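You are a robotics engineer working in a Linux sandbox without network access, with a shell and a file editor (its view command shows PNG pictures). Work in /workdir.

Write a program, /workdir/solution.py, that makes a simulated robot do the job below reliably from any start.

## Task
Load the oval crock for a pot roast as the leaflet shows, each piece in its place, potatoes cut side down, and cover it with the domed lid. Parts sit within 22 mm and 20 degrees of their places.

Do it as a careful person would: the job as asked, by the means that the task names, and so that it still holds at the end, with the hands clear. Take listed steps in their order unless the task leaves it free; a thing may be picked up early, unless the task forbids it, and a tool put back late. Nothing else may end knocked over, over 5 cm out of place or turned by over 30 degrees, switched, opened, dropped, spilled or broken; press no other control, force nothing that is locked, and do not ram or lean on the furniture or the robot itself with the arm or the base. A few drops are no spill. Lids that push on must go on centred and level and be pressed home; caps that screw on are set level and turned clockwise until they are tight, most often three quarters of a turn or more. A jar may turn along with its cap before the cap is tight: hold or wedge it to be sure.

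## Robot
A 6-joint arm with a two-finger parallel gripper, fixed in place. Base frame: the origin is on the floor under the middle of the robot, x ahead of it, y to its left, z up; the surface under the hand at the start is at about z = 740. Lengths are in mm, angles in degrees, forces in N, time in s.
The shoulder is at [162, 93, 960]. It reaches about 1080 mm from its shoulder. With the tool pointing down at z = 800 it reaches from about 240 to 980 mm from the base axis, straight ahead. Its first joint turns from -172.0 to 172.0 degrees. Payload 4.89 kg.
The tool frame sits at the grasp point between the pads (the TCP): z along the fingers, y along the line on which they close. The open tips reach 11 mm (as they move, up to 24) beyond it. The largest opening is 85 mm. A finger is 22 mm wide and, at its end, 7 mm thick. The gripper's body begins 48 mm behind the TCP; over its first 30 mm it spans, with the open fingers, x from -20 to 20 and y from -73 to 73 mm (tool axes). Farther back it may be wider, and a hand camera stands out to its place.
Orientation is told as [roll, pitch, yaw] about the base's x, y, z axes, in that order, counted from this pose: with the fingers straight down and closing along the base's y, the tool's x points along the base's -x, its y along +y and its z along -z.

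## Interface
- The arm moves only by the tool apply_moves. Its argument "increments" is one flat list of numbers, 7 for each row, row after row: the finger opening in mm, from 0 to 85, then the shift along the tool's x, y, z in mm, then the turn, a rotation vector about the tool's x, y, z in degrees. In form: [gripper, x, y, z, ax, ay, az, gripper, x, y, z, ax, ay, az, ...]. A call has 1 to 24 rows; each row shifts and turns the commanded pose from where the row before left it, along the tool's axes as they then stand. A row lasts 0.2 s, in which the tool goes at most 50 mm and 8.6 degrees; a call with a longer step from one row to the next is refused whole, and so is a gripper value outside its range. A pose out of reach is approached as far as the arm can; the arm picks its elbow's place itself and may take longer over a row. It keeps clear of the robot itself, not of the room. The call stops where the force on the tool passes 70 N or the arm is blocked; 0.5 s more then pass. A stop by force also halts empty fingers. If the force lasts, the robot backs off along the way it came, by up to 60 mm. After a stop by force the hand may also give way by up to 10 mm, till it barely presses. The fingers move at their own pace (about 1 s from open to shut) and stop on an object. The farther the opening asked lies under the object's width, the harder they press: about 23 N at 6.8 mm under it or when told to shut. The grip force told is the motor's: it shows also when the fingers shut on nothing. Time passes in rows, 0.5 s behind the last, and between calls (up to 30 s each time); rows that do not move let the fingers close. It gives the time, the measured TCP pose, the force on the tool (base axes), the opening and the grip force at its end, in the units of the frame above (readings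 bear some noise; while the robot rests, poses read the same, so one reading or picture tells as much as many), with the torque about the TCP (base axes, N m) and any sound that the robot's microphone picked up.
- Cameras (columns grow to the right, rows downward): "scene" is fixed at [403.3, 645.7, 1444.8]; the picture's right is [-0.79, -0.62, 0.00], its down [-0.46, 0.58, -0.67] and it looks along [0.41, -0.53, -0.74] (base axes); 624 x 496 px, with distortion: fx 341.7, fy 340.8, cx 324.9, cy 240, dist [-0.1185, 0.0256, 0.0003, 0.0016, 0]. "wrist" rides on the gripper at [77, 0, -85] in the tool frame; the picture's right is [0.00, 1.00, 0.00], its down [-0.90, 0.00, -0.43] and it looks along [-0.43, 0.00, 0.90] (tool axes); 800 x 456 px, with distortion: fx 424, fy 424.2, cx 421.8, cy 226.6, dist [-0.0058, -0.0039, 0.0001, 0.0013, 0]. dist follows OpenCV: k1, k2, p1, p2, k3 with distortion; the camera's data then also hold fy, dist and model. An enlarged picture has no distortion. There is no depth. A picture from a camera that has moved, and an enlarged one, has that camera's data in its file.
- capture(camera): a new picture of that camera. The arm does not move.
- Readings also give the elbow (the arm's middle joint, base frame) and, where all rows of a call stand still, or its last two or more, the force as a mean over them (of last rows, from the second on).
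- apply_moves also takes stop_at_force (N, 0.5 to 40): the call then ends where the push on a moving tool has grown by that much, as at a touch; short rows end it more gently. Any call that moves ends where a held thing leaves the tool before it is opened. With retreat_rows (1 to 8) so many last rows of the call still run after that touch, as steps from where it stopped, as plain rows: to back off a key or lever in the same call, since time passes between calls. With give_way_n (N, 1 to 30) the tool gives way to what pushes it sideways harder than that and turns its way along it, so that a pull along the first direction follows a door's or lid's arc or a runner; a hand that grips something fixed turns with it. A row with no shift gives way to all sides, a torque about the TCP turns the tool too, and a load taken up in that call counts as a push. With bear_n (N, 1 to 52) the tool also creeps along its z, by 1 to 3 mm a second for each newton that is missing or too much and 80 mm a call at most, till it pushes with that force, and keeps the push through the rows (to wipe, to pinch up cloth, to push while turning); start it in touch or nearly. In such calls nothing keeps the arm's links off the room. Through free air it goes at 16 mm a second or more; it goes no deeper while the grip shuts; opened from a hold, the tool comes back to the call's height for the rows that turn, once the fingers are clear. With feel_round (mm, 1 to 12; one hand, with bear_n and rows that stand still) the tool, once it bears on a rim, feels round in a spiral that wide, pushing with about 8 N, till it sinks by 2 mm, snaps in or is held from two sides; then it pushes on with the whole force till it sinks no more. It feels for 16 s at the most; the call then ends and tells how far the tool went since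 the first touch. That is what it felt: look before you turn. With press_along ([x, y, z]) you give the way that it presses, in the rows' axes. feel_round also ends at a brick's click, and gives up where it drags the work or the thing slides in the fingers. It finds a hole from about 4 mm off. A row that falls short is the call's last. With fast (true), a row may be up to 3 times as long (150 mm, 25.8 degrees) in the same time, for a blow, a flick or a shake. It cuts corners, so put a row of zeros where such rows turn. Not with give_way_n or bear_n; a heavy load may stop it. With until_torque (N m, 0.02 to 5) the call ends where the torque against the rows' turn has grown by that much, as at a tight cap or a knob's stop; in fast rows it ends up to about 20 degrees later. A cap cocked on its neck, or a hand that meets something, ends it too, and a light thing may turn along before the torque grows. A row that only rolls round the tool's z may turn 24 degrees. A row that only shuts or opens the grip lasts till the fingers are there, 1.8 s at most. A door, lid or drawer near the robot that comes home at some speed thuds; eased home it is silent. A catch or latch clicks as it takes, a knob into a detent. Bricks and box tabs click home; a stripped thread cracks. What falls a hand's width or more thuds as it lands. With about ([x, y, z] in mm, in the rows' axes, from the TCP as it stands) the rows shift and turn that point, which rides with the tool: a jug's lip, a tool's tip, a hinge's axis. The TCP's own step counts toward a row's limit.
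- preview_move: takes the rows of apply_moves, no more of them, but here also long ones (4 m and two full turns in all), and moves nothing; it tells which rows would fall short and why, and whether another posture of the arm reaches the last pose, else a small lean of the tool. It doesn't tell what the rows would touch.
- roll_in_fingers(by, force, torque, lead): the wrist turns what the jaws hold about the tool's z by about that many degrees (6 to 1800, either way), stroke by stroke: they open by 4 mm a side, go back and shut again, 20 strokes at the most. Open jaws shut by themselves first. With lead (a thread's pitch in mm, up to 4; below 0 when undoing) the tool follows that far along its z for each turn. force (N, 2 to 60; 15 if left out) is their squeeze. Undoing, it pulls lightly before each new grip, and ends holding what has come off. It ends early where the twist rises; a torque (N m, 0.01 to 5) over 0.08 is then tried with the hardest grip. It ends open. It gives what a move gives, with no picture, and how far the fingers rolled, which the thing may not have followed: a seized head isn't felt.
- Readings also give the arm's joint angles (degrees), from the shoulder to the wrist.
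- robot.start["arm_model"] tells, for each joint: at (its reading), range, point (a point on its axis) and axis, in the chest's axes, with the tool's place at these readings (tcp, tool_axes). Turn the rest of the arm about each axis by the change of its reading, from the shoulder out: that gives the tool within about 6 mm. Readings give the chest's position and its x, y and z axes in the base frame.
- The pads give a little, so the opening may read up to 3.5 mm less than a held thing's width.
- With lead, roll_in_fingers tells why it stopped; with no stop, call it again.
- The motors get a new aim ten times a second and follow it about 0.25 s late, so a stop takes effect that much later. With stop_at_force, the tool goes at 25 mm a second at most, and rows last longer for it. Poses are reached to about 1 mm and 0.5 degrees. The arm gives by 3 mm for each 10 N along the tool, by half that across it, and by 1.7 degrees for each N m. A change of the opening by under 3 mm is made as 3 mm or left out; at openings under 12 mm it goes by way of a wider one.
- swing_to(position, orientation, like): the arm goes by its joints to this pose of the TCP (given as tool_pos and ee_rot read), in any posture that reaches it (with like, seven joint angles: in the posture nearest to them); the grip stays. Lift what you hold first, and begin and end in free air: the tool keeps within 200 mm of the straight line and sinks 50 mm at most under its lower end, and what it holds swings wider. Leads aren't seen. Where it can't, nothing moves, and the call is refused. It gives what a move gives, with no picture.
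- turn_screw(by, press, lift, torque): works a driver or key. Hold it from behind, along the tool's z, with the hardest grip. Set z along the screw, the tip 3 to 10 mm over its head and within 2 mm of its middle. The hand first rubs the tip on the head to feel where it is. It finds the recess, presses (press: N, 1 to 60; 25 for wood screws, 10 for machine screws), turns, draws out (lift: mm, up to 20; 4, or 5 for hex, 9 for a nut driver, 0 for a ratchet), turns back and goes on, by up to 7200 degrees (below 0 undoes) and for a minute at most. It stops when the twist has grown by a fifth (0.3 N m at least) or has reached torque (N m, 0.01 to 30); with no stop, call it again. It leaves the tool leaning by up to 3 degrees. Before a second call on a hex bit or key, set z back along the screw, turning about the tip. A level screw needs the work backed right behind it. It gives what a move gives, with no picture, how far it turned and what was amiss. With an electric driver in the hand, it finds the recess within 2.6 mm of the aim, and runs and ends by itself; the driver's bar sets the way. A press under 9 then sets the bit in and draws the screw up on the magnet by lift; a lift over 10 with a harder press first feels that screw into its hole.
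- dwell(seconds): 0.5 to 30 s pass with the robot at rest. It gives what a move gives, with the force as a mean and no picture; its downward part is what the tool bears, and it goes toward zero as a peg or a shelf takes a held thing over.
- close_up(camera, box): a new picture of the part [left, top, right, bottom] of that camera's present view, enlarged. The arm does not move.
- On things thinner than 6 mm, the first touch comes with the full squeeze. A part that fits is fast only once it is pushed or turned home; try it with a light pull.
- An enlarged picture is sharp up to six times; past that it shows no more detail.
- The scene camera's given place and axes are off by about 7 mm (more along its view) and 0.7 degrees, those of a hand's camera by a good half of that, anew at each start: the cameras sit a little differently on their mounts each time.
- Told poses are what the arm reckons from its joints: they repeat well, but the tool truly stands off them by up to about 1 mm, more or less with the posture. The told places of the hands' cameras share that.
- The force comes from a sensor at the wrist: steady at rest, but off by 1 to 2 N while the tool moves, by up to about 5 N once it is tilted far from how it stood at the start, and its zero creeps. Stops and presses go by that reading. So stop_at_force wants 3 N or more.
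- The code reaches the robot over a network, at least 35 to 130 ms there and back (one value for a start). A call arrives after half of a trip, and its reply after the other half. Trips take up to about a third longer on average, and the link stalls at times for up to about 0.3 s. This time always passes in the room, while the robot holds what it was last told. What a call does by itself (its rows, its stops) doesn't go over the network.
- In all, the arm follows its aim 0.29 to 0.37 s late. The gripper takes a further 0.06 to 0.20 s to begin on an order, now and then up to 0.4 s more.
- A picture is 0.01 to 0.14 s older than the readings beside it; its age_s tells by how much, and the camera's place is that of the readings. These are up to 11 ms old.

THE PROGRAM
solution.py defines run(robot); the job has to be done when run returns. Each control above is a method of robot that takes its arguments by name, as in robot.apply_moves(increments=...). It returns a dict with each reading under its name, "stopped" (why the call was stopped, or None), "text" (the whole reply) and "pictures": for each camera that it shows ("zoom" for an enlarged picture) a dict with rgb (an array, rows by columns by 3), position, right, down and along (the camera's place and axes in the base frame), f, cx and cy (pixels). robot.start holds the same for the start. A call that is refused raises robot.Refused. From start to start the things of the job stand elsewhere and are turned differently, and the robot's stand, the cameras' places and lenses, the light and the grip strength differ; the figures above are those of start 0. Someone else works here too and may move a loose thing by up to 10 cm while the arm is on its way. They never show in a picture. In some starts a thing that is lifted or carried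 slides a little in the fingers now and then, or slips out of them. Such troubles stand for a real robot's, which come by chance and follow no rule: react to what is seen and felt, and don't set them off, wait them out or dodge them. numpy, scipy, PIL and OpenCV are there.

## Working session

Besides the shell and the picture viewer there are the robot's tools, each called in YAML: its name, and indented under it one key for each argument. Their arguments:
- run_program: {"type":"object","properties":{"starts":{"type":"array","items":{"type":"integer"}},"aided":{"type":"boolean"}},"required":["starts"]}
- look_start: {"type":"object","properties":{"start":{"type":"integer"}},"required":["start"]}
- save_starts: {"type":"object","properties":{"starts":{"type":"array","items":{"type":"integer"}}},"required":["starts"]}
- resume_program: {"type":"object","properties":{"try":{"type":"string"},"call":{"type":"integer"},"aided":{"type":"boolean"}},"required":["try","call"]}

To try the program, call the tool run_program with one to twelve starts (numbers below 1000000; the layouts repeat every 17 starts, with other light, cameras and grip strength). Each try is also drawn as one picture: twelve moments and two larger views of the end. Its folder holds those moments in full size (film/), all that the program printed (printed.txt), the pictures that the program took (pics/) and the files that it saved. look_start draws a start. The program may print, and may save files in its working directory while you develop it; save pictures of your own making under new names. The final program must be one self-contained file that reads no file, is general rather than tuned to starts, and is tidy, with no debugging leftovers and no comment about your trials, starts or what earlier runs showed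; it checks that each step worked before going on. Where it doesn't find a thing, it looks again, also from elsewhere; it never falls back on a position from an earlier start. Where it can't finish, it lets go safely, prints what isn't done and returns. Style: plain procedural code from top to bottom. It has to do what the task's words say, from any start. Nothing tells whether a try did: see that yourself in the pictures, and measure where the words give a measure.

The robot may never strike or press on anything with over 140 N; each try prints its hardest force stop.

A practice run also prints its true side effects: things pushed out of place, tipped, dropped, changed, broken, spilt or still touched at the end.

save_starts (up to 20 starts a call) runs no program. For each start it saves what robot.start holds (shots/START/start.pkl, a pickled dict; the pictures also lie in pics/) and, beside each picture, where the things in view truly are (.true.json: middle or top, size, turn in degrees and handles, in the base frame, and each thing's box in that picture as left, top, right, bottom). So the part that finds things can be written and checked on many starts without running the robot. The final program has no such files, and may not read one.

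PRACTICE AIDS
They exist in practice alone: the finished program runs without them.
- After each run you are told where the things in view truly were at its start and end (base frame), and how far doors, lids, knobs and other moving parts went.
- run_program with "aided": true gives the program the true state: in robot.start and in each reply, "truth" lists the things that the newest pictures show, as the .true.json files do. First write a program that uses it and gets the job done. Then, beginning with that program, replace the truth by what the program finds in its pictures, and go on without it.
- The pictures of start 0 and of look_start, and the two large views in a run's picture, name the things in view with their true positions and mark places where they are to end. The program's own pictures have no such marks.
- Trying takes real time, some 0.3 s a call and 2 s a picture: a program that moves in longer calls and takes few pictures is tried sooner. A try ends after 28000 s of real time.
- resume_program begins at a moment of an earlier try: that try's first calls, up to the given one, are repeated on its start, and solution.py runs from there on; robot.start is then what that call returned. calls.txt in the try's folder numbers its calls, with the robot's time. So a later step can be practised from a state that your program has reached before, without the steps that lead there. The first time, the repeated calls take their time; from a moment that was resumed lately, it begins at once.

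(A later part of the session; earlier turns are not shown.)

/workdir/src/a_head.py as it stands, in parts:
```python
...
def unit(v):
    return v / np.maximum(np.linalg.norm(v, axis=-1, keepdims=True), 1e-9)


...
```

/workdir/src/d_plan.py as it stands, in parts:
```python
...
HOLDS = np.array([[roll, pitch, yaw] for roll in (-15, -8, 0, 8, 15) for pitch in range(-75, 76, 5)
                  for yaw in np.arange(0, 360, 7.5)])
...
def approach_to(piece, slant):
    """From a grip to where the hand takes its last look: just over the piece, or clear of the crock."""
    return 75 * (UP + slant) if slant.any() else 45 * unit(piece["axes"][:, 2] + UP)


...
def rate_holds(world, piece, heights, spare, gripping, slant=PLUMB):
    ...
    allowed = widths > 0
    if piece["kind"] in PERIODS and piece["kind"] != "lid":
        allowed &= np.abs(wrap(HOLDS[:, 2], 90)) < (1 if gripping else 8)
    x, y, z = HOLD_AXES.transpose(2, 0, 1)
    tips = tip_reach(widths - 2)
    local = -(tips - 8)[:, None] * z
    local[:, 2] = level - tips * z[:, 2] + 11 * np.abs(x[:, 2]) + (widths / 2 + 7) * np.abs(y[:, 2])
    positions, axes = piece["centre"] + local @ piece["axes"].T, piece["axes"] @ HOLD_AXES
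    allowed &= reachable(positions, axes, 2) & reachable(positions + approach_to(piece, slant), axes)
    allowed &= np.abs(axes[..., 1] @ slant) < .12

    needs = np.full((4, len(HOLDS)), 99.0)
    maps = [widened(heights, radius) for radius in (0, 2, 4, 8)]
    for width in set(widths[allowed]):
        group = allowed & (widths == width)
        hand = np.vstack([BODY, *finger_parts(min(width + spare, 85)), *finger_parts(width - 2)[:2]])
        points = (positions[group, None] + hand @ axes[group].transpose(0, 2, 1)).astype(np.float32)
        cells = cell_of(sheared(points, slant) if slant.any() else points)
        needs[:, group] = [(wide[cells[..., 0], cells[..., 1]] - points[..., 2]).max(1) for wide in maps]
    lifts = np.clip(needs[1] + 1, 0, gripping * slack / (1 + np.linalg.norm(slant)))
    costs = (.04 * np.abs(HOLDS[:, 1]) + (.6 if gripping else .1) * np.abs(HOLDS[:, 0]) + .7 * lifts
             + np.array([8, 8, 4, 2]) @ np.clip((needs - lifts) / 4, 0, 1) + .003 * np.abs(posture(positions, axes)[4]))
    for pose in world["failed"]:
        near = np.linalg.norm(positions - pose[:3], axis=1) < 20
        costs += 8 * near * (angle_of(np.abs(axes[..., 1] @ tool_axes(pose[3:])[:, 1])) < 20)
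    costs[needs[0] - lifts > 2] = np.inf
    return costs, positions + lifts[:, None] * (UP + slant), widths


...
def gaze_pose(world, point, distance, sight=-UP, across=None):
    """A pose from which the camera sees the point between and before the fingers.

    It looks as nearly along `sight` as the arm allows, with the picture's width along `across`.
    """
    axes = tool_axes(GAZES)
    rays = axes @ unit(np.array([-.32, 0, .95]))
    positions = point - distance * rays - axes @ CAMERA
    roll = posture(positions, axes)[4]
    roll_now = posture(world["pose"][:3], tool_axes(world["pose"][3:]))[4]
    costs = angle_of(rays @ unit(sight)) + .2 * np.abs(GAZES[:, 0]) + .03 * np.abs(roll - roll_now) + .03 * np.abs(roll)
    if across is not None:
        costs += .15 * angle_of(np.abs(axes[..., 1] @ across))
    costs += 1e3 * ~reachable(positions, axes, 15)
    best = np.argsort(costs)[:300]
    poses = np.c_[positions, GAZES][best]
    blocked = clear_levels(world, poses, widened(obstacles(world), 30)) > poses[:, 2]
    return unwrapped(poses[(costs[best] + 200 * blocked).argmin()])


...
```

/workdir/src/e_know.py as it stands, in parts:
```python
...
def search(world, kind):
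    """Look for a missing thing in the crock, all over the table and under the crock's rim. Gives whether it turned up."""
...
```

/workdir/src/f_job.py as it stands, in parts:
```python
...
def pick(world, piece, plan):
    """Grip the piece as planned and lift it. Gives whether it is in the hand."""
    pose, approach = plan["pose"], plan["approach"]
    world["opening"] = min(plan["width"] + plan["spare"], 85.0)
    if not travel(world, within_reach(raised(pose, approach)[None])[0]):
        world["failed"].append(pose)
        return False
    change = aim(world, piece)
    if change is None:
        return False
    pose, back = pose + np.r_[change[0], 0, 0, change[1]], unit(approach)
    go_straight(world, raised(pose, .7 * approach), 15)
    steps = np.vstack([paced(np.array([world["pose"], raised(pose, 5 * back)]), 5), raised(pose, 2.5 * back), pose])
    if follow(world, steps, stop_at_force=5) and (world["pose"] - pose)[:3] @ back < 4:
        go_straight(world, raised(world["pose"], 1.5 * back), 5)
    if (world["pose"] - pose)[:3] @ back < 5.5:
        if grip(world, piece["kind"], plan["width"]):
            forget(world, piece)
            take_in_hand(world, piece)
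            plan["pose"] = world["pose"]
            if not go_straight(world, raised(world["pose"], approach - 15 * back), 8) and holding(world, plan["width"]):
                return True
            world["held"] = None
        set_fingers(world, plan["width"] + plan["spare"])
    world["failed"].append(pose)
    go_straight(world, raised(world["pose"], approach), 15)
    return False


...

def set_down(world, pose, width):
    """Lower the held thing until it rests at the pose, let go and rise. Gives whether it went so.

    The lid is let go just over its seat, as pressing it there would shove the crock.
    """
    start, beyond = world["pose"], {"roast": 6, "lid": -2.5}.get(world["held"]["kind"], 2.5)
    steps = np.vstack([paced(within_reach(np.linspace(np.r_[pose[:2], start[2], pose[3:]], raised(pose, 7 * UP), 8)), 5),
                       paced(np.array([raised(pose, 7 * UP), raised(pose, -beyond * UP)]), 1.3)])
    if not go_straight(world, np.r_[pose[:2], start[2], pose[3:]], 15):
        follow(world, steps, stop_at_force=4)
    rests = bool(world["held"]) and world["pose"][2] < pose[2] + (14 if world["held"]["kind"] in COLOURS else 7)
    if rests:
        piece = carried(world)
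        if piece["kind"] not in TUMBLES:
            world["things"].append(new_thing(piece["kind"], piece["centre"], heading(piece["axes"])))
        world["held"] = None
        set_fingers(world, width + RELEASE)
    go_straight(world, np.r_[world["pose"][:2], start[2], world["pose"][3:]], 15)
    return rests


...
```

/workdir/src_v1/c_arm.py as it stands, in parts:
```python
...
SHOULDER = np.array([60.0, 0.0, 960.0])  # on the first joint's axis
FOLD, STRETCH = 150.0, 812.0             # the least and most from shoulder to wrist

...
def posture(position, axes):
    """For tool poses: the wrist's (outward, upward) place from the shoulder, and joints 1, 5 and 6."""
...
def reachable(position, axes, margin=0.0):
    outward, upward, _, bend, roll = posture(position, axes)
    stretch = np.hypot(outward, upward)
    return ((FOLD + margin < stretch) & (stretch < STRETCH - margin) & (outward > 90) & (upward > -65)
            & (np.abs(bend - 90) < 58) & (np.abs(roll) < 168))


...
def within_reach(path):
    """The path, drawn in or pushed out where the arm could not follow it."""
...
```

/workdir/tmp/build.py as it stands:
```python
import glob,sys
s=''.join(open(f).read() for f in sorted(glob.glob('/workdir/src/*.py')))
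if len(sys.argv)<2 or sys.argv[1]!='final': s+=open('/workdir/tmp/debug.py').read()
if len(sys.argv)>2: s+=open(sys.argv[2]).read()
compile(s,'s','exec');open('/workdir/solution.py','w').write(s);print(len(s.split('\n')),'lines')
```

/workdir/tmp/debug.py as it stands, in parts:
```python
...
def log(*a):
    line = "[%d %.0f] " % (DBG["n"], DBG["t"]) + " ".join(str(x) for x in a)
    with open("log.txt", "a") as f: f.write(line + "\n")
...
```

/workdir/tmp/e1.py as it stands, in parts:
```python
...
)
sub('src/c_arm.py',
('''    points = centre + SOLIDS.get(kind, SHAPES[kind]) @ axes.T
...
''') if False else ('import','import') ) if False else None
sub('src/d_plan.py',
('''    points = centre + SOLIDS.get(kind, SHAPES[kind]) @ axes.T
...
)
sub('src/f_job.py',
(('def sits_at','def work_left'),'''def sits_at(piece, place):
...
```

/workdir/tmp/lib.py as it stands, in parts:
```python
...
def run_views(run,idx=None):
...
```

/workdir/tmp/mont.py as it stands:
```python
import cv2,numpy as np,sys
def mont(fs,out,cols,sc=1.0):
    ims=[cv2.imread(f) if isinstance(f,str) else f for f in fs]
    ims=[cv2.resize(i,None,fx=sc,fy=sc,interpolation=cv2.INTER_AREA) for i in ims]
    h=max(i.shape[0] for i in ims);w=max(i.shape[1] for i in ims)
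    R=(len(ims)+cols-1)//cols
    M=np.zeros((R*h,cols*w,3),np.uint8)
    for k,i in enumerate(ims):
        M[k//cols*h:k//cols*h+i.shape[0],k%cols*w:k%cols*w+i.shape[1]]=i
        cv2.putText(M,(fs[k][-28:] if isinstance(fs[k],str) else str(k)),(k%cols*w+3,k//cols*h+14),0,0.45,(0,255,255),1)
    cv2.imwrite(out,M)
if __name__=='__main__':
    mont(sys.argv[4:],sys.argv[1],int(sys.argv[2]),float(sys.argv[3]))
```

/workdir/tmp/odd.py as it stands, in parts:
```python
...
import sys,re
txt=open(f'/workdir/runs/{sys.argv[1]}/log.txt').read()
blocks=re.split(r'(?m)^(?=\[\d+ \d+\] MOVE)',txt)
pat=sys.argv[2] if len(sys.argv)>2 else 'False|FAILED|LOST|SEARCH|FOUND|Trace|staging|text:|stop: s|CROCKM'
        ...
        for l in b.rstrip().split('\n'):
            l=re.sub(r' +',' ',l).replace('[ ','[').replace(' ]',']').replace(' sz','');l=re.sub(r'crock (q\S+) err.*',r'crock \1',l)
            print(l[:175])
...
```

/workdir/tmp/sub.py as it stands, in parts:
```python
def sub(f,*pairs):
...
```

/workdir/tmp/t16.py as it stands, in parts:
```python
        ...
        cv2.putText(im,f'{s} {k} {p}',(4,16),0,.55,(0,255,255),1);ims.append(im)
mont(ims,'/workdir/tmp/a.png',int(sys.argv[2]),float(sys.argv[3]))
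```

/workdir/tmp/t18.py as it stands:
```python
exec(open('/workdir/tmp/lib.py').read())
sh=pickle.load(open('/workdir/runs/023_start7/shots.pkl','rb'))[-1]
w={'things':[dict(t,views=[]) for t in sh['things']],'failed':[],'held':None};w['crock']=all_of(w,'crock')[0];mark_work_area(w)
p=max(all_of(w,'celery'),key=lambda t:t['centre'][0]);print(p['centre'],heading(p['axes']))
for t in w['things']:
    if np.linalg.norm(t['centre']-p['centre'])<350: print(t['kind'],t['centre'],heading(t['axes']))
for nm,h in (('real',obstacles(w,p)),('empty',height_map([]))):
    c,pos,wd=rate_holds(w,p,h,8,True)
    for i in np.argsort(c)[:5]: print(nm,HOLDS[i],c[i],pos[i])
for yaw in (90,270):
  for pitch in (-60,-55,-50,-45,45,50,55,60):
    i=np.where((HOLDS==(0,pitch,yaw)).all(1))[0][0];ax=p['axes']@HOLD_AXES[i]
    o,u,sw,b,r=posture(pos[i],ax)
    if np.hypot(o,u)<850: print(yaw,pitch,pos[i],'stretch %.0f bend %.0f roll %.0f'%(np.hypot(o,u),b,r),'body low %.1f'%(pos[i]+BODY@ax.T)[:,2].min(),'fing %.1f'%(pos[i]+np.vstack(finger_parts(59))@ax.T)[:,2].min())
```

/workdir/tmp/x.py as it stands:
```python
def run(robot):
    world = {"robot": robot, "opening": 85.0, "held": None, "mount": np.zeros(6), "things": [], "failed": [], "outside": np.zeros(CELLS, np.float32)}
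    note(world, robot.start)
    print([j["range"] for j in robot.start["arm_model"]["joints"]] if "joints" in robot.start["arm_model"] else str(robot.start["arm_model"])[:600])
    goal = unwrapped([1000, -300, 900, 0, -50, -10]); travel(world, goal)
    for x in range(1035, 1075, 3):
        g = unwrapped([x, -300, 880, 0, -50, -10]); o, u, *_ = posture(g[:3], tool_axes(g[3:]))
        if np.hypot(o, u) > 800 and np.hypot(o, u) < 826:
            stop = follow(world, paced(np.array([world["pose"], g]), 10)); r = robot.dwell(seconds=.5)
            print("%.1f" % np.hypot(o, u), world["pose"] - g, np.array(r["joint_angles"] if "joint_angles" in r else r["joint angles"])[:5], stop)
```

run_program:
  starts: [4]
  aided: true

```text
start 4: the program ran to its end; ended at 7 s after 2 calls; force stops 0; side effects: none; picture: runs/025_start4/film.png
truly, at the start (base frame, mm): oval crock middle [742.0, 359.0, 776.0], turned -91.0 degrees; tied roast middle [488.0, 333.0, 779.0], turned -96.0 degrees; domed lid middle [640.0, 736.0, 783.0], turned -88.0 degrees; onion slice middle [809.0, 42.0, 758.0], turned -100.0 degrees; onion slice middle [753.0, -252.0, 748.0], turned 51.0 degrees; onion slice middle [981.0, -218.0, 748.0], turned -55.0 degrees; potato half middle [481.0, 10.0, 761.0], turned 95.0 degrees; potato half middle [582.0, 66.0, 761.0], turned -85.0 degrees; potato half middle [650.0, -259.0, 751.0], turned -59.0 degrees; potato half middle [715.0, -99.0, 761.0], turned -160.0 degrees; potato half middle [488.0, 195.0, 761.0], turned 124.0 degrees; potato half middle [576.0, -18.0, 761.0], turned -89.0 degrees; carrot slice middle [987.0, 51.0, 750.0], turned -32.0 degrees; carrot slice middle [475.0, -196.0, 760.0], turned 105.0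 degrees; carrot slice middle [583.0, -234.0, 750.0], turned -175.0 degrees; carrot slice middle [650.0, -14.0, 760.0], turned -91.0 degrees
truly, at the end (base frame, mm): oval crock middle [742.0, 359.0, 776.0], turned -91.0 degrees; tied roast middle [488.0, 333.0, 779.0], turned -96.0 degrees; onion slice middle [809.0, 42.0, 758.0], turned -100.0 degrees; onion slice middle [753.0, -252.0, 748.0], turned 51.0 degrees; onion slice middle [981.0, -218.0, 748.0], turned -55.0 degrees; potato half middle [481.0, 10.0, 761.0], turned 95.0 degrees; potato half middle [582.0, 66.0, 761.0], turned -85.0 degrees; potato half middle [650.0, -259.0, 751.0], turned -59.0 degrees; potato half middle [715.0, -99.0, 761.0], turned -160.0 degrees; potato half middle [488.0, 195.0, 761.0], turned 124.0 degrees; potato half middle [576.0, -18.0, 761.0], turned -89.0 degrees; carrot slice middle [987.0, 51.0, 750.0], turned -32.0 degrees; carrot slice middle [475.0, -196.0, 760.0], turned 105.0 degrees; carrot slice middle [583.0, -234.0, 750.0], turned -175.0 degrees; carrot slice middle [650.0, -14.0, 760.0], turned -91.0 degrees; celery piece middle [452.0, -68.0, 756.0], turned -127.0 degrees
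{'at': [32.07, -1.78, 0.0, 101.65, 99.85, 89.99, 32.07], 'range': [[-170.0, 170.0], [-95.0, 112.0], [0.0, 0.0], [2.0, 164.0], [-66.0, 273.0], [-170.0, 170.0], [-175.0, 175.0]], 'point': [[60.0, 0.0, 0.0], [-13.3, 116.9, 0.0], [-13.3, 116.9, 0.0], [45.1, -1.1, 424.8], [372.4, 204.0, 357.6], [305.0, 311.6, 357.6], [389.7, 364.7, 257.6]], 'axis': [[0.0, 0.0, 1.0], [-0.5309, 0.8474, 0.0], [0.0, 0.0, 0.0], [-0.5309, 0.8474, 0.0], [0.5309, -0.8474, 0.0], [-0.8474, -0.5309, 0.0003], [-0.0003, -0.0001, -1.0]], 'slides': [False, False, False, False, False, False, False], 'tcp': [389.6, 364.6, 115.5], '
```

```bash
cd /workdir; sed -i 's/range(1035, 1075, 3)/range(930, 1100, 3)/; s/goal = unwrapped(\[1000, -300, 900/goal = unwrapped([900, -300, 900/; /arm_model/d' tmp/x.py; python3 tmp/build.py dev tmp/x.py
```

```text
1455 lines
```

run_program:
  starts: [4]
  aided: true

```text
start 4: the program ran to its end; ended at 25 s after 17 calls; force stops 0; side effects: none; picture: runs/026_start4/film.png
truly, at the start (base frame, mm): oval crock middle [742.0, 359.0, 776.0], turned -91.0 degrees; tied roast middle [488.0, 333.0, 779.0], turned -96.0 degrees; domed lid middle [640.0, 736.0, 783.0], turned -88.0 degrees; onion slice middle [809.0, 42.0, 758.0], turned -100.0 degrees; onion slice middle [753.0, -252.0, 748.0], turned 51.0 degrees; onion slice middle [981.0, -218.0, 748.0], turned -55.0 degrees; potato half middle [481.0, 10.0, 761.0], turned 95.0 degrees; potato half middle [582.0, 66.0, 761.0], turned -85.0 degrees; potato half middle [650.0, -259.0, 751.0], turned -59.0 degrees; potato half middle [715.0, -99.0, 761.0], turned -160.0 degrees; potato half middle [488.0, 195.0, 761.0], turned 124.0 degrees; potato half middle [576.0, -18.0, 761.0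], turned -89.0 degrees; carrot slice middle [987.0, 51.0, 750.0], turned -32.0 degrees; carrot slice middle [475.0, -196.0, 760.0], turned 105.0 degrees; carrot slice middle [583.0, -234.0, 750.0], turned -175.0 degrees; carrot slice middle [650.0, -14.0, 760.0], turned -91.0 degrees
truly, at the end (base frame, mm): oval crock middle [742.0, 359.0, 776.0], turned -91.0 degrees; domed lid middle [640.0, 736.0, 783.0], turned -88.0 degrees; onion slice middle [753.0, -252.0, 748.0], turned 51.0 degrees; onion slice middle [981.0, -218.0, 748.0], turned -55.0 degrees; potato half middle [481.0, 10.0, 761.0], turned 95.0 degrees; potato half middle [582.0, 66.0, 761.0], turned -85.0 degrees; potato half middle [650.0, -259.0, 751.0], turned -59.0 degrees; potato half middle [488.0, 195.0, 761.0], turned 124.0 degrees; potato half middle [576.0, -18.0, 761.0], turned -89.0 degrees; carrot slice middle [987.0, 51.0, 750.0], turned -32.0 degrees; carrot slice middle [475.0, -196.0, 760.0], turned 105.0 degrees; carrot slice middle [583.0, -234.0, 750.0], turned -175.0 degrees; celery piece middle [452.0, -68.0, 756.0], turned -127.0 degrees; celery piece middle [750.0, -166.0, 758.0], turned -100.0 degrees; butter pat middle [650.0, -90.0, 757.0], turned -83.0 degrees; butter pat middle [810.0, -155.0, 757.0], turned 114.0 degrees
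800.2 [0.  0.1 0.9 0.  0.2 0. ] [-26.6  78.7   0.   23.2 150.6] None
803.1 [-0.1 -0.2 -0.2  0.   0.2  0. ] [-26.5  79.8   0.   21.2 149.6] None
806.0 [-0.4  0.6  0.2 -0.1 -0.5  0.1] [-26.4  80.6   0.   19.9 149.8] None
808.9 [-0.4 -0.4 -0.5  0.   0.2  0. ] [-26.3  82.2   0.   16.1 146.9] None
811.8 [ 0.2 -0.3  0.4  0.   0.3  0. ] [-26.2  84.1   0.   12.1 144.8] None
814.7 [ 0.6  0.6 -0.3  0.  -0.5  0. ] [-26.1  85.8   0.    9.1 144.3] None
817.6 [-0.9  0.4  0.2  0.   0.2  0. ] [-26.1  88.9   0.    2.1 139.7] None
820.5 [-3.9  0.4  0.2  0.   0.2  0. ] [-26.1  88.9   0.    2.1 139.7] None
```

```bash
cd /workdir; python3 - <<'EOF'
import sys;sys.path.insert(0,'tmp')
from sub import sub
sub('src/c_arm.py',('150.0, 812.0 ','150.0, 815.0 '))
sub('src/d_plan.py',
('allowed &= reachable(positions, axes, 2) & reachable(positions + approach_to(piece, slant), axes)','allowed &= reachable(positions, axes, -2) & reachable(positions + approach_to(piece, slant), axes, -8)'),
('''    costs = (.04 * np.abs(HOLDS[:, 1]) + (.6 if gripping else .1) * np.abs(HOLDS[:, 0]) + .7 * lifts
             + np.array([8, 8, 4, 2]) @ np.clip((needs - lifts) / 4, 0, 1) + .003 * np.abs(posture(positions, axes)[4]))
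''','''    outward, upward, _, _, roll = posture(positions, axes)
    costs = (.04 * np.abs(HOLDS[:, 1]) + (.6 if gripping else .1) * np.abs(HOLDS[:, 0]) + .7 * lifts
             + np.array([8, 8, 4, 2]) @ np.clip((needs - lifts) / 4, 0, 1)
             + .003 * np.abs(roll) + .4 * np.maximum(np.hypot(outward, upward) - STRETCH + 10, 0))
'''),
('reachable(positions, axes, 15)','reachable(positions, axes, 18)'))
sub('src/f_job.py',
('''    pose, back = pose + np.r_[change[0], 0, 0, change[1]], unit(approach)
''','''    pose, back = within_reach(np.array([pose + np.r_[change[0], 0, 0, change[1]]]))[0], unit(approach)
'''))
EOF
python3 tmp/t6.py 7 16 & python3 tmp/t18.py | grep real; wait; echo 'DROPS = .35; DROP_KINDS = ("onion","potato","carrot","celery","herbs","butter")' > tmp/x.py; python3 tmp/build.py dev tmp/x.py
```

```text
real [ 15. -35. 270.] 14.552593180415524 [1108.3  -66.6  771.3]
real [ 15.  75. 180.] inf [1107.   -78.3  765.4]
real [ 15.   75.  187.5] inf [1108.6  -79.4  765.4]
real [ 15.  75. 195.] inf [1110.4  -80.3  765.4]
real [ 15.   75.  202.5] inf [1112.3  -80.9  765.4]
7 on 5(0,-35>0,-35) on 0(0,0>0,0) on 0(0,0>0,0) ro 0(0,0>0,0) po 0(0,0>0,0) po 0(0,0>0,0) po 0(0,0>0,0) po 1(0,-5>0,-5) po 1(0,-10>0,-10) po 3(0,-15>0,-15) ca 8(0,-25>-8,-25) ca 9(0,-25>8,-25) ca 9(0,25>8,25) ca 9(0,15>8,15) ce 28(15,-35>15,-20) ce 1(0,-10>0,-10) he 0(0,0>0,0) bu 0(0,0>0,0) bu 0(0,0>0,0) li 3(0,-35>0,-35) 17s
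16 on 0(0,0>0,0) on 0(0,0>0,0) on 0(0,0>0,0) ro 0(0,0>0,0) po 0(0,0>0,0) po 0(0,0>0,0) po 0(0,0>0,0) po 0(0,0>0,0) po 0(0,-5>0,-5) po 1(0,-10>0,-10) ca 9(0,-20>8,-20) ca 9(0,15>8,15) ca 10(0,25>-15,25) ca 10(0,20>-8,20) ce 1(0,5>0,5) ce 2(0,5>0,5) he 0(0,0>0,0) bu 0(0,0>0,0) bu 0(0,0>0,0) li 5(0,-50>0,-50) 19s
1449 lines
```

run_program:
  starts: [0,1,4,7,8,16]
  aided: true

```text
start 0: the program ran to its end; ended at 794 s after 329 calls; force stops 0; side effects: none; picture: runs/027_start0/film.png
truly, at the start (base frame, mm): oval crock middle [777.0, 312.0, 776.0], turned -93.0 degrees; tied roast middle [534.0, 322.0, 779.0], turned -85.0 degrees; domed lid middle [711.0, 714.0, 783.0], turned -84.0 degrees; onion slice middle [859.0, -8.0, 758.0], turned -100.0 degrees; onion slice middle [695.0, 18.0, 758.0], turned -95.0 degrees; onion slice middle [1015.0, -30.0, 748.0], turned -99.0 degrees; potato half middle [629.0, -278.0, 751.0], turned -153.0 degrees; potato half middle [509.0, 130.0, 751.0], turned 77.0 degrees; potato half middle [769.0, -80.0, 761.0], turned 97.0 degrees; potato half middle [535.0, -252.0, 761.0], turned -146.0 degrees; potato half middle [692.0, -207.0, 761.0], turned 17.0 degrees; potato half middle [626.0, -68.0, 761.0], turned -89.0 degrees; carrot slice middle [468.0, -107.0, 750.0], turned 24.0 degrees; carrot slice middle [488.0, -188.0, 750.0], turned -67.0 degrees; carrot slice middle [866.0, -213.0, 760.0], turned 173.0 degrees; carrot slice middle [700.0, -64.0, 760.0], turned -91.0 degrees
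truly, at the end (base frame, mm): oval crock middle [777.0, 312.0, 776.0], turned -93.0 degrees; tied roast middle [776.0, 309.0, 791.0], turned -94.0 degrees; domed lid middle [711.0, 714.0, 783.0], turned -84.0 degrees; onion slice middle [774.0, 252.0, 754.0], turned -176.0 degrees; onion slice middle [777.0, 313.0, 754.0], turned -30.0 degrees; onion slice middle [782.0, 373.0, 754.0], turned -72.0 degrees; potato half middle [696.0, 315.0, 757.0], turned -92.0 degrees; potato half middle [709.0, 229.0, 757.0], turned 105.0 degrees; potato half middle [838.0, 228.0, 757.0], turned 117.0 degrees; potato half middle [840.0, 396.0, 757.0], turned -70.0 degrees; potato half middle [857.0, 307.0, 757.0], turned 58.0 degrees; potato half middle [849.0, 345.0, 767.0], turned 171.0 degrees; carrot slice middle [468.0, -107.0, 750.0], turned 24.0 degrees; carrot slice middle [488.0, -188.0, 750.0], turned -67.0 degrees; carrot slice middle [700.0, -64.0, 760.0], turned -91.0 degrees; celery piece middle [756.0, -295.0, 748.0], turned 50.0 degrees
Not done: potato, carrot, celery, herbs, butter, lid
t=794 cpu=178 calls=329 {'MOVE': 15, 'pick False': 1, 'PUT FAILED': 7, 'TRAVEL FAILED': 7, 'LOST': 1, 'SEARCH': 1}

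start 1: the program ran to its end; ended at 1155 s after 487 calls; force stops 0; side effects: none; picture: runs/027_start1/film.png
truly, at the start (base frame, mm): oval crock middle [830.0, 392.0, 776.0], turned -90.0 degrees; tied roast middle [576.0, 432.0, 779.0], turned -90.0 degrees; domed lid middle [759.0, 787.0, 783.0], turned -84.0 degrees; onion slice middle [909.0, 92.0, 758.0], turned -100.0 degrees; onion slice middle [964.0, -14.0, 755.0], turned 133.0 degrees; onion slice middle [960.0, -117.0, 755.0], turned 19.0 degrees; potato half middle [587.0, 153.0, 760.0], turned 36.0 degrees; potato half middle [595.0, 74.0, 761.0], turned -175.0 degrees; potato half middle [521.0, -80.0, 751.0], turned 77.0 degrees; potato half middle [752.0, -126.0, 761.0], turned 51.0 degrees; potato half middle [661.0, -41.0, 761.0], turned 171.0 degrees; potato half middle [676.0, 32.0, 761.0], turned -89.0 degrees; carrot slice middle [600.0, -194.0, 750.0], turned 163.0 degrees; carrot slice middle [815.0, -80.0, 760.0], turned 120.0 degrees; carrot slice middle [633.0, 302.0, 756.0], turned 58.0 degrees; carrot slice middle [750.0, 36.0, 760.0], turned -91.0 degrees
truly, at the end (base frame, mm): oval crock middle [830.0, 392.0, 776.0], turned -90.0 degrees; tied roast middle [831.0, 388.0, 791.0], turned -93.0 degrees; domed lid middle [759.0, 787.0, 783.0], turned -84.0 degrees; onion slice middle [830.0, 332.0, 754.0], turned 40.0 degrees; potato half middle [888.0, 303.0, 757.0], turned -51.0 degrees; potato half middle [773.0, 481.0, 757.0], turned 156.0 degrees; potato half middle [892.0, 477.0, 757.0], turned 135.0 degrees; potato half middle [914.0, 387.0, 757.0], turned 64.0 degrees; potato half middle [769.0, 306.0, 757.0], turned -136.0 degrees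; potato half middle [750.0, 394.0, 757.0], turned -63.0 degrees; carrot slice middle [908.0, 345.0, 756.0], turned -149.0 degrees; carrot slice middle [751.0, 439.0, 756.0], turned 85.0 degrees; carrot slice middle [910.0, 435.0, 756.0], turned 80.0 degrees; carrot slice middle [751.0, 347.0, 756.0], turned -100.0 degrees; celery piece middle [828.0, 280.0, 754.0], turned 84.0 degrees; celery piece middle [833.0, 507.0, 754.0], turned -91.0 degrees
Not done: herbs, butter, lid
t=1155 cpu=117 calls=487 {'MOVE': 23, 'staging': 1, 'PUT FAILED': 6, 'TRAVEL FAILED': 6, 'SEARCH': 2}

start 4: the program ran to its end; ended at 726 s after 318 calls; force stops 0; side effects: none; picture: runs/027_start4/film.png
truly, at the start (base frame, mm): oval crock middle [742.0, 359.0, 776.0], turned -91.0 degrees; tied roast middle [488.0, 333.0, 779.0], turned -96.0 degrees; domed lid middle [640.0, 736.0, 783.0], turned -88.0 degrees; onion slice middle [809.0, 42.0, 758.0], turned -100.0 degrees; onion slice middle [753.0, -252.0, 748.0], turned 51.0 degrees; onion slice middle [981.0, -218.0, 748.0], turned -55.0 degrees; potato half middle [481.0, 10.0, 761.0], turned 95.0 degrees; potato half middle [582.0, 66.0, 761.0], turned -85.0 degrees; potato half middle [650.0, -259.0, 751.0], turned -59.0 degrees; potato half middle [715.0, -99.0, 761.0], turned -160.0 degrees; potato half middle [488.0, 195.0, 761.0], turned 124.0 degrees; potato half middle [576.0, -18.0, 761.0], turned -89.0 degrees; carrot slice middle [987.0, 51.0, 750.0], turned -32.0 degrees; carrot slice middle [475.0, -196.0, 760.0], turned 105.0 degrees; carrot slice middle [583.0, -234.0, 750.0], turned -175.0 degrees; carrot slice middle [650.0, -14.0, 760.0], turned -91.0 degrees
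truly, at the end (base frame, mm): oval crock middle [742.0, 359.0, 776.0], turned -91.0 degrees; tied roast middle [743.0, 359.0, 791.0], turned -92.0 degrees; domed lid middle [640.0, 736.0, 783.0], turned -88.0 degrees; onion slice middle [744.0, 287.0, 754.0], turned -78.0 degrees; onion slice middle [742.0, 357.0, 754.0], turned 151.0 degrees; onion slice middle [744.0, 420.0, 754.0], turned -13.0 degrees; potato half middle [685.0, 448.0, 757.0], turned 132.0 degrees; potato half middle [828.0, 427.0, 758.0], turned -107.0 degrees; potato half middle [662.0, 359.0, 757.0], turned -12.0 degrees; potato half middle [821.0, 357.0, 757.0], turned -125.0 degrees; potato half middle [800.0, 271.0, 757.0], turned 77.0 degrees; potato half middle [681.0, 274.0, 757.0], turned -33.0 degrees; carrot slice middle [987.0, 51.0, 750.0], turned -32.0 degrees; carrot slice middle [475.0, -196.0, 760.0], turned 105.0 degrees; carrot slice middle [583.0, -234.0, 750.0], turned -175.0 degrees; carrot slice middle [650.0, -14.0, 760.0], turned -91.0 degrees
Not done: potato, carrot, celery, herbs, butter, lid
t=726 cpu=120 calls=318 {'MOVE': 12, 'PUT FAILED': 4, 'TRAVEL FAILED': 3, 'SEARCH': 1}

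start 7: the program ran to its end; ended at 1108 s after 496 calls; force stops 0; side effects: none; picture: runs/027_start7/film.png
truly, at the start (base frame, mm): oval crock middle [888.0, 305.0, 776.0], turned -87.0 degrees; tied roast middle [619.0, 272.0, 779.0], turned -86.0 degrees; domed lid middle [813.0, 706.0, 783.0], turned -89.0 degrees; onion slice middle [959.0, -8.0, 758.0], turned -100.0 degrees; onion slice middle [947.0, -119.0, 758.0], turned -166.0 degrees; onion slice middle [1084.0, -215.0, 748.0], turned -41.0 degrees; potato half middle [574.0, 79.0, 751.0], turned -42.0 degrees; potato half middle [571.0, -208.0, 751.0], turned 89.0 degrees; potato half middle [598.0, -55.0, 758.0], turned 122.0 degrees; potato half middle [574.0, -274.0, 751.0], turned 94.0 degrees; potato half middle [691.0, -2.0, 761.0], turned -21.0 degrees; potato half middle [726.0, -68.0, 761.0], turned -89.0 degrees; carrot slice middle [980.0, -210.0, 760.0], turned -63.0 degrees; carrot slice middle [881.0, -285.0, 750.0], turned 119.0 degrees; carrot slice middle [664.0, 89.0, 750.0], turned 134.0 degrees; carrot slice middle [800.0, -64.0, 760.0], turned -91.0 degrees
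truly, at the end (base frame, mm): oval crock middle [888.0, 305.0, 776.0], turned -87.0 degrees; tied roast middle [888.0, 302.0, 791.0], turned -88.0 degrees; domed lid middle [813.0, 706.0, 783.0], turned -89.0 degrees; onion slice middle [891.0, 242.0, 754.0], turned -78.0 degrees; onion slice middle [887.0, 304.0, 754.0], turned -91.0 degrees; onion slice middle [887.0, 366.0, 754.0], turned 21.0 degrees; potato half middle [942.0, 392.0, 757.0], turned 175.0 degrees; potato half middle [950.0, 218.0, 757.0], turned 89.0 degrees; potato half middle [967.0, 306.0, 757.0], turned -109.0 degrees; potato half middle [834.0, 214.0, 757.0], turned 41.0 degrees; carrot slice middle [810.0, 253.0, 756.0], turned -65.0 degrees; carrot slice middle [968.0, 262.0, 756.0], turned 154.0 degrees; celery piece middle [884.0, 421.0, 754.0], turned 93.0 degrees; celery piece middle [1119.0, -58.0, 748.0], turned -22.0 degrees; butter pat middle [800.0, -140.0, 757.0], turned -83.0 degrees; butter pat middle [804.0, -296.0, 747.0], turned -19.0 degrees
Not done: celery, herbs, butter, lid
t=1108 cpu=127 calls=496 {'MOVE': 27, 'staging': 1, 'pick False': 2, 'PUT FAILED': 9, 'TRAVEL FAILED': 9, 'LOST': 1}

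start 8: the program ran to its end; ended at 692 s after 321 calls; force stops 0; side effects: none; picture: runs/027_start8/film.png
truly, at the start (base frame, mm): oval crock middle [591.0, 5.0, 776.0], turned -89.0 degrees; tied roast middle [335.0, -8.0, 779.0], turned -87.0 degrees; domed lid middle [511.0, 391.0, 783.0], turned -91.0 degrees; onion slice middle [659.0, -308.0, 758.0], turned -100.0 degrees; onion slice middle [859.0, -384.0, 748.0], turned 100.0 degrees; onion slice middle [666.0, -545.0, 758.0], turned 94.0 degrees; potato half middle [493.0, -303.0, 761.0], turned -89.0 degrees; potato half middle [298.0, -432.0, 758.0], turned -41.0 degrees; potato half middle [390.0, -212.0, 751.0], turned -10.0 degrees; potato half middle [584.0, -304.0, 761.0], turned 155.0 degrees; potato half middle [292.0, -181.0, 751.0], turned -68.0 degrees; potato half middle [426.0, -368.0, 761.0], turned -89.0 degrees; carrot slice middle [282.0, -360.0, 750.0], turned 83.0 degrees; carrot slice middle [314.0, -580.0, 750.0], turned 27.0 degrees; carrot slice middle [740.0, -311.0, 750.0], turned -153.0 degrees; carrot slice middle [500.0, -364.0, 760.0], turned -91.0 degrees
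truly, at the end (base frame, mm): oval crock middle [591.0, 5.0, 776.0], turned -89.0 degrees; tied roast middle [590.0, 3.0, 791.0], turned -89.0 degrees; domed lid middle [511.0, 391.0, 783.0], turned -91.0 degrees; onion slice middle [593.0, -67.0, 754.0], turned -121.0 degrees; onion slice middle [593.0, -8.0, 754.0], turned 117.0 degrees; onion slice middle [591.0, 65.0, 754.0], turned 138.0 degrees; potato half middle [510.0, 4.0, 757.0], turned -97.0 degrees; potato half middle [528.0, 89.0, 757.0], turned -21.0 degrees; potato half middle [490.0, -27.0, 758.0], turned 126.0 degrees; potato half middle [670.0, 7.0, 757.0], turned -174.0 degrees; potato half middle [647.0, 93.0, 757.0], turned 38.0 degrees; potato half middle [650.0, -82.0, 757.0], turned -62.0 degrees; carrot slice middle [282.0, -360.0, 750.0], turned 83.0 degrees; carrot slice middle [314.0, -580.0, 750.0], turned 27.0 degrees; carrot slice middle [740.0, -311.0, 750.0], turned -153.0 degrees; carrot slice middle [500.0, -364.0, 760.0], turned -91.0 degrees
Not done: potato, carrot, celery, herbs, butter, lid
t=692 cpu=100 calls=321 {'MOVE': 16, 'pick False': 1, 'PUT FAILED': 7, 'TRAVEL FAILED': 9, 'LOST': 1, 'SEARCH': 1, 'left the tool': 1}

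start 16: the program ran to its end; ended at 817 s after 354 calls; force stops 0; side effects: none; picture: runs/027_start16/film.png
truly, at the start (base frame, mm): oval crock middle [904.0, -128.0, 776.0], turned -135.0 degrees; tied roast middle [745.0, 53.0, 779.0], turned -141.0 degrees; domed lid middle [1116.0, 194.0, 783.0], turned -139.0 degrees; onion slice middle [743.0, -401.0, 758.0], turned -145.0 degrees; onion slice middle [693.0, -502.0, 758.0], turned 102.0 degrees; onion slice middle [814.0, -514.0, 748.0], turned 18.0 degrees; potato half middle [643.0, -64.0, 758.0], turned 69.0 degrees; potato half middle [410.0, -270.0, 761.0], turned 143.0 degrees; potato half middle [496.0, -101.0, 751.0], turned 167.0 degrees; potato half middle [415.0, -466.0, 751.0], turned -142.0 degrees; potato half middle [457.0, -315.0, 761.0], turned -119.0 degrees; potato half middle [536.0, -279.0, 761.0], turned -134.0 degrees; carrot slice middle [545.0, -61.0, 750.0], turned 133.0 degrees; carrot slice middle [285.0, -319.0, 750.0], turned -47.0 degrees; carrot slice middle [604.0, -150.0, 750.0], turned 54.0 degrees; carrot slice middle [591.0, -328.0, 760.0], turned -136.0 degrees
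truly, at the end (base frame, mm): oval crock middle [904.0, -128.0, 776.0], turned -135.0 degrees; tied roast middle [902.0, -132.0, 791.0], turned -137.0 degrees; domed lid middle [1116.0, 194.0, 783.0], turned -139.0 degrees; onion slice middle [904.0, -129.0, 754.0], turned -96.0 degrees; onion slice middle [852.0, -174.0, 754.0], turned 2.0 degrees; onion slice middle [948.0, -87.0, 754.0], turned 42.0 degrees; potato half middle [849.0, -71.0, 757.0], turned 3.0 degrees; potato half middle [958.0, -188.0, 757.0], turned 167.0 degrees; potato half middle [928.0, -237.0, 761.0], turned -87.0 degrees; potato half middle [799.0, -146.0, 757.0], turned -36.0 degrees; potato half middle [929.0, -25.0, 757.0], turned -150.0 degrees; potato half middle [880.0, -231.0, 757.0], turned -171.0 degrees; carrot slice middle [545.0, -61.0, 750.0], turned 133.0 degrees; carrot slice middle [285.0, -319.0, 750.0], turned -47.0 degrees; carrot slice middle [604.0, -150.0, 750.0], turned 54.0 degrees; carrot slice middle [591.0, -328.0, 760.0], turned -136.0 degrees
Not done: potato, carrot, celery, herbs, butter, lid
t=817 cpu=116 calls=354 {'MOVE': 14, 'PUT FAILED': 6, 'TRAVEL FAILED': 5, 'SEARCH': 1}
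```

```bash
cd /workdir; cat > tmp/tail.py <<'EOF'
# tail.py run n : the last n moves, compact
import sys,re
txt=open(f'/workdir/runs/{sys.argv[1]}/log.txt').read()
blocks=re.split(r'(?m)^(?=\[\d+ \d+\] MOVE)',txt)[1:]
sel=blocks[-int(sys.argv[2]):] if sys.argv[2].isdigit() else [b for b in blocks if re.search(sys.argv[2],b)]
for b in sel:
    for l in b.rstrip().split('\n'):
        if 'DROP' in b and ('FAILED' in l or 'grip' in l or 'aim' in l) or 'pick True' in l or 'set_down' in l: continue
        l=re.sub(r' +',' ',l).replace('[ ','[').replace(' ]',']').replace(' sz','');l=re.sub(r'crock (q\S+) err.*','',l);l=re.sub(r'^\[(\d+) \d+\]',r'\1',l)
        l=re.sub(r'(-?\d+)\.\d?(?=[ \],)])',r'\1',l).replace('array','')
        print(l[:165])
EOF
for s in 0 4 8 16 1 7; do echo == $s; python3 tmp/tail.py 027_start$s 2 | cut -c1-150 | head -24; done
```

```text
== 0
213 MOVE potato[508 130 751] y-1 t0 q0.99 -> [712 229 757] cost 0 [0 0 0] [0 0 307] 
222 DROP potato row 6 of 12 [612 180 851]
228 FOUND potato[614 175 757] y5 t15 q0.96 err[0 0 1] ty71 tt15
234 inspected pic 60 potato[614 175 757] y5 t15 q0.96 err[0 0 1] ty71 tt15 
234 MOVE potato[614 175 757] y5 t15 q0.96 -> [713 229 757] cost 0 [0 0 0] [0 0 307] 
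242 text: ['heard: thud']
242 DROP potato row 8 of 10 [712 230 852]
248 FOUND potato[709 228 757] y7 t0 q0.97 err[0 -0 0] ty105 tt0
248 inspected pic 64 potato[709 228 757] y7 t0 q0.97 err[0 -0 0] ty105 tt0 
248 SEARCH potato
254 inspected pic 67 potato[709 228 757] y7 t0 q0.99 err[0 -0 0] ty105 tt0 
260 FOUND potato[851 206 811] y14 t45 q0.79 err[13 -21 54] ty117 tt0
266 inspected pic 73 potato[709 228 757] y11 t0 q0.98 err[0 -0 0] ty105 tt0 
293 FOUND potato[859 207 819] y11 t39 q0.76 err[21 -20 62] ty117 tt0
299 inspected pic 89 potato[709 228 757] y20 t0 q0.99 err[0 -0 0] ty105 tt0 
307 FOUND potato[664 296 817] y-1 t39 q0.60 err[-31 -18 60] ty-92 tt0
313 inspected pic 95 potato[709 228 757] y27 t0 q0.98 err[0 -0 0] ty105 tt0 
315 FOUND potato[825 287 807] y5 t48 q0.73 err[-31 -19 50] ty58 tt0
321 inspected pic 99 potato[709 228 757] y26 t0 q0.98 err[0 -0 0] ty105 tt0 
323 FOUND potato[729 254 811] y-12 t48 q0.79 err[20 25 54] ty105 tt0
329 inspected pic 103 potato[709 228 757] y26 t0 q0.98 err[0 -0 0] ty105 tt0 
== 4
193 MOVE potato[480 9 761] y1 t0 q0.99 -> [685 445 757] cost 0 [0 0 345] [0 0 232] 
201 DROP potato row 6 of 20 [541 139 815]
207 FOUND potato[531 119 751] y-14 t0 q0.93 err[-0 -0 0] ty81 tt0
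213 inspected pic 53 potato[531 119 751] y-14 t0 q0.93 err[-0 -0 0] ty81 tt0 
213 MOVE potato[531 119 751] y-14 t0 q0.93 -> [685 446 757] cost 0 [0 0 285] [0 0 232] 
215 aim pic 54 (([0, -1, 0]), 0) q0.96 err[-0 -1 0] ty81 tt0
219 grip potato 38.5>40.8(4) 35.3>40.8(14) [532 118 763 -0 0 -89]
223 stop: touch [686 446 769] F [0 0 0]
231 inspected pic 57 potato[684 447 757] y24 t0 q0.93 err[-0 -0 0] ty132 tt0 
231 SEARCH potato
237 inspected pic 60 potato[684 447 757] y22 t0 q0.94 err[-0 -0 0] ty132 tt0 
243 FOUND potato[697 319 812] y-2 t48 q0.84 err[16 45 55] ty-33 tt0
249 inspected pic 66 potato[684 447 757] y23 t0 q0.94 err[-0 -0 0] ty132 tt0 
265 FOUND potato[678 230 819] y-7 t42 q0.76 err[-2 -43 62] ty-33 tt0
271 inspected pic 76 potato[684 447 757] y22 t0 q0.95 err[-0 -0 0] ty132 tt0 
284 FOUND potato[826 254 816] y6 t46 q0.69 err[26 -16 59] ty77 tt0
290 inspected pic 85 potato[684 447 757] y15 t0 q0.91 err[-0 -1 0] ty132 tt0 
301 FOUND potato[687 470 797] y24 t48 q0.81 err[2 22 40] ty132 tt0
308 inspected pic 92 potato[684 447 757] y11 t0 q0.94 err[-0 -0 0] ty132 tt0 
311 FOUND potato[710 449 808] y12 t48 q0.84 err[25 1 51] ty132 tt0
318 inspected pic 96 potato[684 447 757] y-1 t0 q0.96 err[-0 -0 0] ty132 tt0 
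== 8
218 MOVE potato[516 -61 757] y0 t0 q0.97 -> [647 92 757] cost 0 [0 0 30] [0 0 307] 
226 DROP potato row 4 of 11 [554 -17 861]
232 inspected pic 59 potato[527 88 757] y8 t0 q0.97 err[-0 -0 0] ty-21 tt0 
232 MOVE potato[290 -180 751] y1 t0 q1.00 -> [647 92 757] cost 0 [0 0 292] [0 0 307] 
234 aim pic 60 (([0, -1, 0]), 0) q0.98 err[-0 -0 0] ty-68 tt0
238 grip potato 38.5>41.3(6) 35.3>41.3(15) [292 -181 764 -0 0 -66]
243 stop: touch [647 93 769] F [0 -0 0]
251 inspected pic 63 potato[645 92 757] y108 t0 q0.89 err[-1 -0 0] ty38 tt0 
251 SEARCH potato
257 inspected pic 66 potato[645 92 757] y105 t0 q0.89 err[-1 -0 0] ty38 tt0 
263 FOUND potato[667 -103 809] y14 t48 q0.69 err[17 -21 52] ty-62 tt0
269 inspected pic 72 potato[645 92 757] y104 t0 q0.89 err[-1 -0 0] ty38 tt0 
295 stop: stopped in row 9: the arm was blocked (hand on something outside); the commanded pose is now the measured one [501 451 1051] F [1 0 -0]
295 TRAVEL FAILED [501 451 1051 1 21 95] [574 576 1043 0 20 100]
302 FOUND potato[473 13 819] y2 t39 q0.61 err[-36 9 62] ty-97 tt0
308 inspected pic 90 potato[645 92 757] y104 t0 q0.90 err[-1 -0 0] ty38 tt0 
312 stop: stopped in row 4: the arm was blocked; the commanded pose is now the measured one [574 361 972] F [2 -0 -0]
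312 TRAVEL FAILED [574 361 972 0 44 89] [588 391 960 0 55 90]
313 FOUND potato[630 139 814] y-9 t42 q0.68 err[-16 46 57] ty38 tt0
319 inspected pic 95 potato[645 92 757] y103 t0 q0.89 err[-1 -0 0] ty38 tt0 
== 16
216 MOVE potato[410 -271 761] y-4 t0 q0.99 -> [958 -189 757] cost 0 [0 -5 307] [0 -5 292] 
225 DROP potato row 1 of 22 [410 -270 804]
231 FOUND potato[410 -270 761] y6 t0 q0.99 err[0 -0 0] ty138 tt0
238 inspected pic 54 potato[410 -270 761] y6 t0 q0.99 err[0 -0 0] ty138 tt0 
238 MOVE potato[410 -270 761] y6 t0 q0.99 -> [958 -189 757] cost 0 [0 -5 300] [0 -5 292] 
241 aim pic 55 (([0, -0, 0]), 0) q0.97 err[0 -1 0] ty138 tt0
245 grip potato 38.5>40.2(4) 35.3>40.2(16) [410 -270 774 0 -5 -53]
259 inspected pic 58 potato[958 -190 757] y24 t0 q0.99 err[0 -2 0] ty167 tt0 
259 SEARCH potato
265 inspected pic 61 potato[958 -190 757] y23 t0 q0.99 err[0 -2 0] ty167 tt0 
271 FOUND potato[874 -261 813] y-2 t48 q0.78 err[-5 -30 56] ty-171 tt0
278 inspected pic 67 potato[958 -190 757] y19 t0 q0.99 err[0 -2 0] ty167 tt0 
293 FOUND potato[767 -172 817] y-4 t43 q0.67 err[-31 -26 60] ty-36 tt0
300 inspected pic 77 potato[958 -190 757] y14 t0 q0.99 err[0 -2 0] ty167 tt0 
313 FOUND potato[884 -257 813] y3 t39 q0.75 err[4 -26 56] ty-171 tt0
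319 inspected pic 86 potato[958 -190 757] y13 t0 q0.98 err[0 -2 0] ty167 tt0 
324 FOUND potato[838 -36 820] y6 t39 q0.63 err[-10 34 63] ty3 tt0
330 inspected pic 91 potato[958 -190 757] y9 t0 q0.98 err[0 -2 0] ty167 tt0 
332 FOUND potato[812 -71 814] y13 t48 q0.62 err[-36 -0 57] ty3 tt0
338 inspected pic 95 potato[958 -190 757] y7 t0 q0.99 err[0 -2 0] ty167 tt0 
340 FOUND upturned potato[926 -234 757] y-3 t0 q0.61 err[-1 3 -3] ty-87 tt133
346 inspected pic 99 potato[958 -190 757] y4 t0 q0.99 err[0 -2 0] ty167 tt0 
348 FOUND potato[827 -144 808] y9 t48 q0.88 err[28 1 51] ty-36 tt0
354 inspected pic 103 potato[958 -190 757] y2 t0 q0.98 err[0 -2 0] ty167 tt0 
== 1
362 MOVE celery[766 131 758] y85 t0 q0.99 -> [828 275 754] cost 2 [0 -20 270] [0 -15 90] 
365 aim pic 78 (([0, 0, 0]), 0) q1.00 
368 grip celery 48.5>50.2(7) [762 131 775 -0 -20 -5]
372 stop: touch [827 278 774] F [0 0 1]
376 inspected pic 79 celery[828 275 754] y-1 t0 q0.86 
376 MOVE herbs[890 -204 747] y112 t0 q0.94 -> [831 389 822] cost 0 [0 0 180] [0 0 180] 
383 DROP herbs row 21 of 24 [834 361 870]
391 inspected pic 83 celery[828 279 754] y-5 t0 q0.74 
391 SEARCH herbs
399 FOUND herbs[818 260 756] y-8 t3 q0.63 
399 inspected pic 86 herbs[818 260 756] y-8 t3 q0.63 
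407 inspected pic 89 celery[828 279 754] y-5 t0 q0.74 
407 SEARCH herbs
415 inspected pic 92 celery[828 279 754] y-4 t0 q0.72 
435 FOUND herbs[868 238 818] y15 t0 q0.66 
457 FOUND herbs[859 484 760] y113 t30 q0.69 
463 inspected pic 114 celery[828 279 754] y-4 t0 q0.69 
465 FOUND herbs[829 232 818] y-1 t0 q0.64 
480 FOUND herbs[817 261 755] y2 t9 q0.68 
487 inspected pic 125 celery[828 279 754] y-5 t0 q0.71 
== 7
403 MOVE celery[878 332 826] y-9 t6 q0.99 -> [882 418 754] cost 1 [0 -5 90] [0 -5 270] 
410 DROP celery row 1 of 6 [875 332 874]
416 FOUND celery[878 333 826] y-9 t6 q0.99 
416 inspected pic 87 celery[878 333 826] y-9 t6 q0.99 
416 MOVE celery[878 333 826] y-9 t6 q0.99 -> [882 418 754] cost 1 [0 -5 90] [0 -5 270] 
418 aim pic 88 (([-0, 0, 1]), 1) q1.00 
421 grip celery 48.5>51.7(6) [877 332 843 -5 -1 81]
429 inspected pic 89 celery[883 418 754] y2 t0 q0.99 
436 FOUND celery[1119 -60 748] y68 t0 q0.99 
442 FOUND celery[1119 -59 748] y68 t0 q1.00 
448 FOUND celery[1119 -59 748] y68 t0 q1.00 
454 FOUND celery[1119 -59 748] y68 t0 q0.99 
460 FOUND celery[1119 -60 748] y68 t0 q0.99 
466 FOUND celery[1119 -59 748] y68 t0 q0.99 
472 FOUND celery[1119 -59 748] y68 t0 q0.99 
478 FOUND celery[1119 -59 748] y68 t0 q1.00 
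484 FOUND celery[1119 -59 748] y68 t0 q1.00 
490 FOUND celery[1119 -59 748] y68 t0 q1.00 
496 FOUND celery[1119 -60 748] y68 t0 q1.00
```

```bash
cd /workdir; cat > tmp/crop.py <<'EOF'
# crop.py cols scale run:pic ... : centre crops, raw
exec(open('/workdir/tmp/lib.py').read())
ims=[]
for a in sys.argv[3:]:
    r,ps=a.split(':');r=r.replace('/','_start')
    for p,v in run_views(r,[int(p) for p in ps.split(',')]).items():
        im=np.clip(v['rgb'][:,:,::-1]*1.4,0,255).astype(np.uint8)[20:400,190:650].copy()
        cv2.putText(im,f'   {r[4:]} {p}',(4,16),0,.55,(0,255,255),1);ims.append(im)
mont(ims,'/workdir/tmp/a.png',int(sys.argv[1]),float(sys.argv[2]))
EOF
python3 tmp/crop.py 3 .95 027/0:65,67 027/4:58 027/8:64 027/16:59 027/1:81; python3 tmp/tail.py 027_start7 "celery\[11" | head -12;  python3 tmp/tail.py 027_start8 "blocked" | grep -B1 -A1 blocked | head -8
```

```text
372 MOVE celery[1116 -66 748] y68 t0 q1.00 -> [786 -66 757] cost 31 [15 -35 270] [15 -35 270] staging 
375 aim pic 76 (([0, 1, -0]), 0) q1.00 
380 grip celery 48.5>48.4(0) 45.3>45.1(0) 42.1>42.5(0) [1107 -65 771 15 -35 -21]
382 pick False gap 67 F [-0 -1 1]
416 MOVE celery[878 333 826] y-9 t6 q0.99 -> [882 418 754] cost 1 [0 -5 90] [0 -5 270] 
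418 aim pic 88 (([-0, 0, 1]), 1) q1.00 
421 grip celery 48.5>51.7(6) [877 332 843 -5 -1 81]
429 inspected pic 89 celery[883 418 754] y2 t0 q0.99 
436 FOUND celery[1119 -60 748] y68 t0 q0.99 
442 FOUND celery[1119 -59 748] y68 t0 q1.00 
448 FOUND celery[1119 -59 748] y68 t0 q1.00 
454 FOUND celery[1119 -59 748] y68 t0 q0.99 
269 inspected pic 72 potato[645 92 757] y104 t0 q0.89 err[-1 -0 0] ty38 tt0 
295 stop: stopped in row 9: the arm was blocked (hand on something outside); the commanded pose is now the measured one [501 451 1051] F [1 0 -0]
295 TRAVEL FAILED [501 451 1051 1 21 95] [574 576 1043 0 20 100]
--
308 inspected pic 90 potato[645 92 757] y104 t0 q0.90 err[-1 -0 0] ty38 tt0 
312 stop: stopped in row 4: the arm was blocked; the commanded pose is now the measured one [574 361 972] F [2 -0 -0]
312 TRAVEL FAILED [574 361 972 0 44 89] [588 391 960 0 55 90]
```

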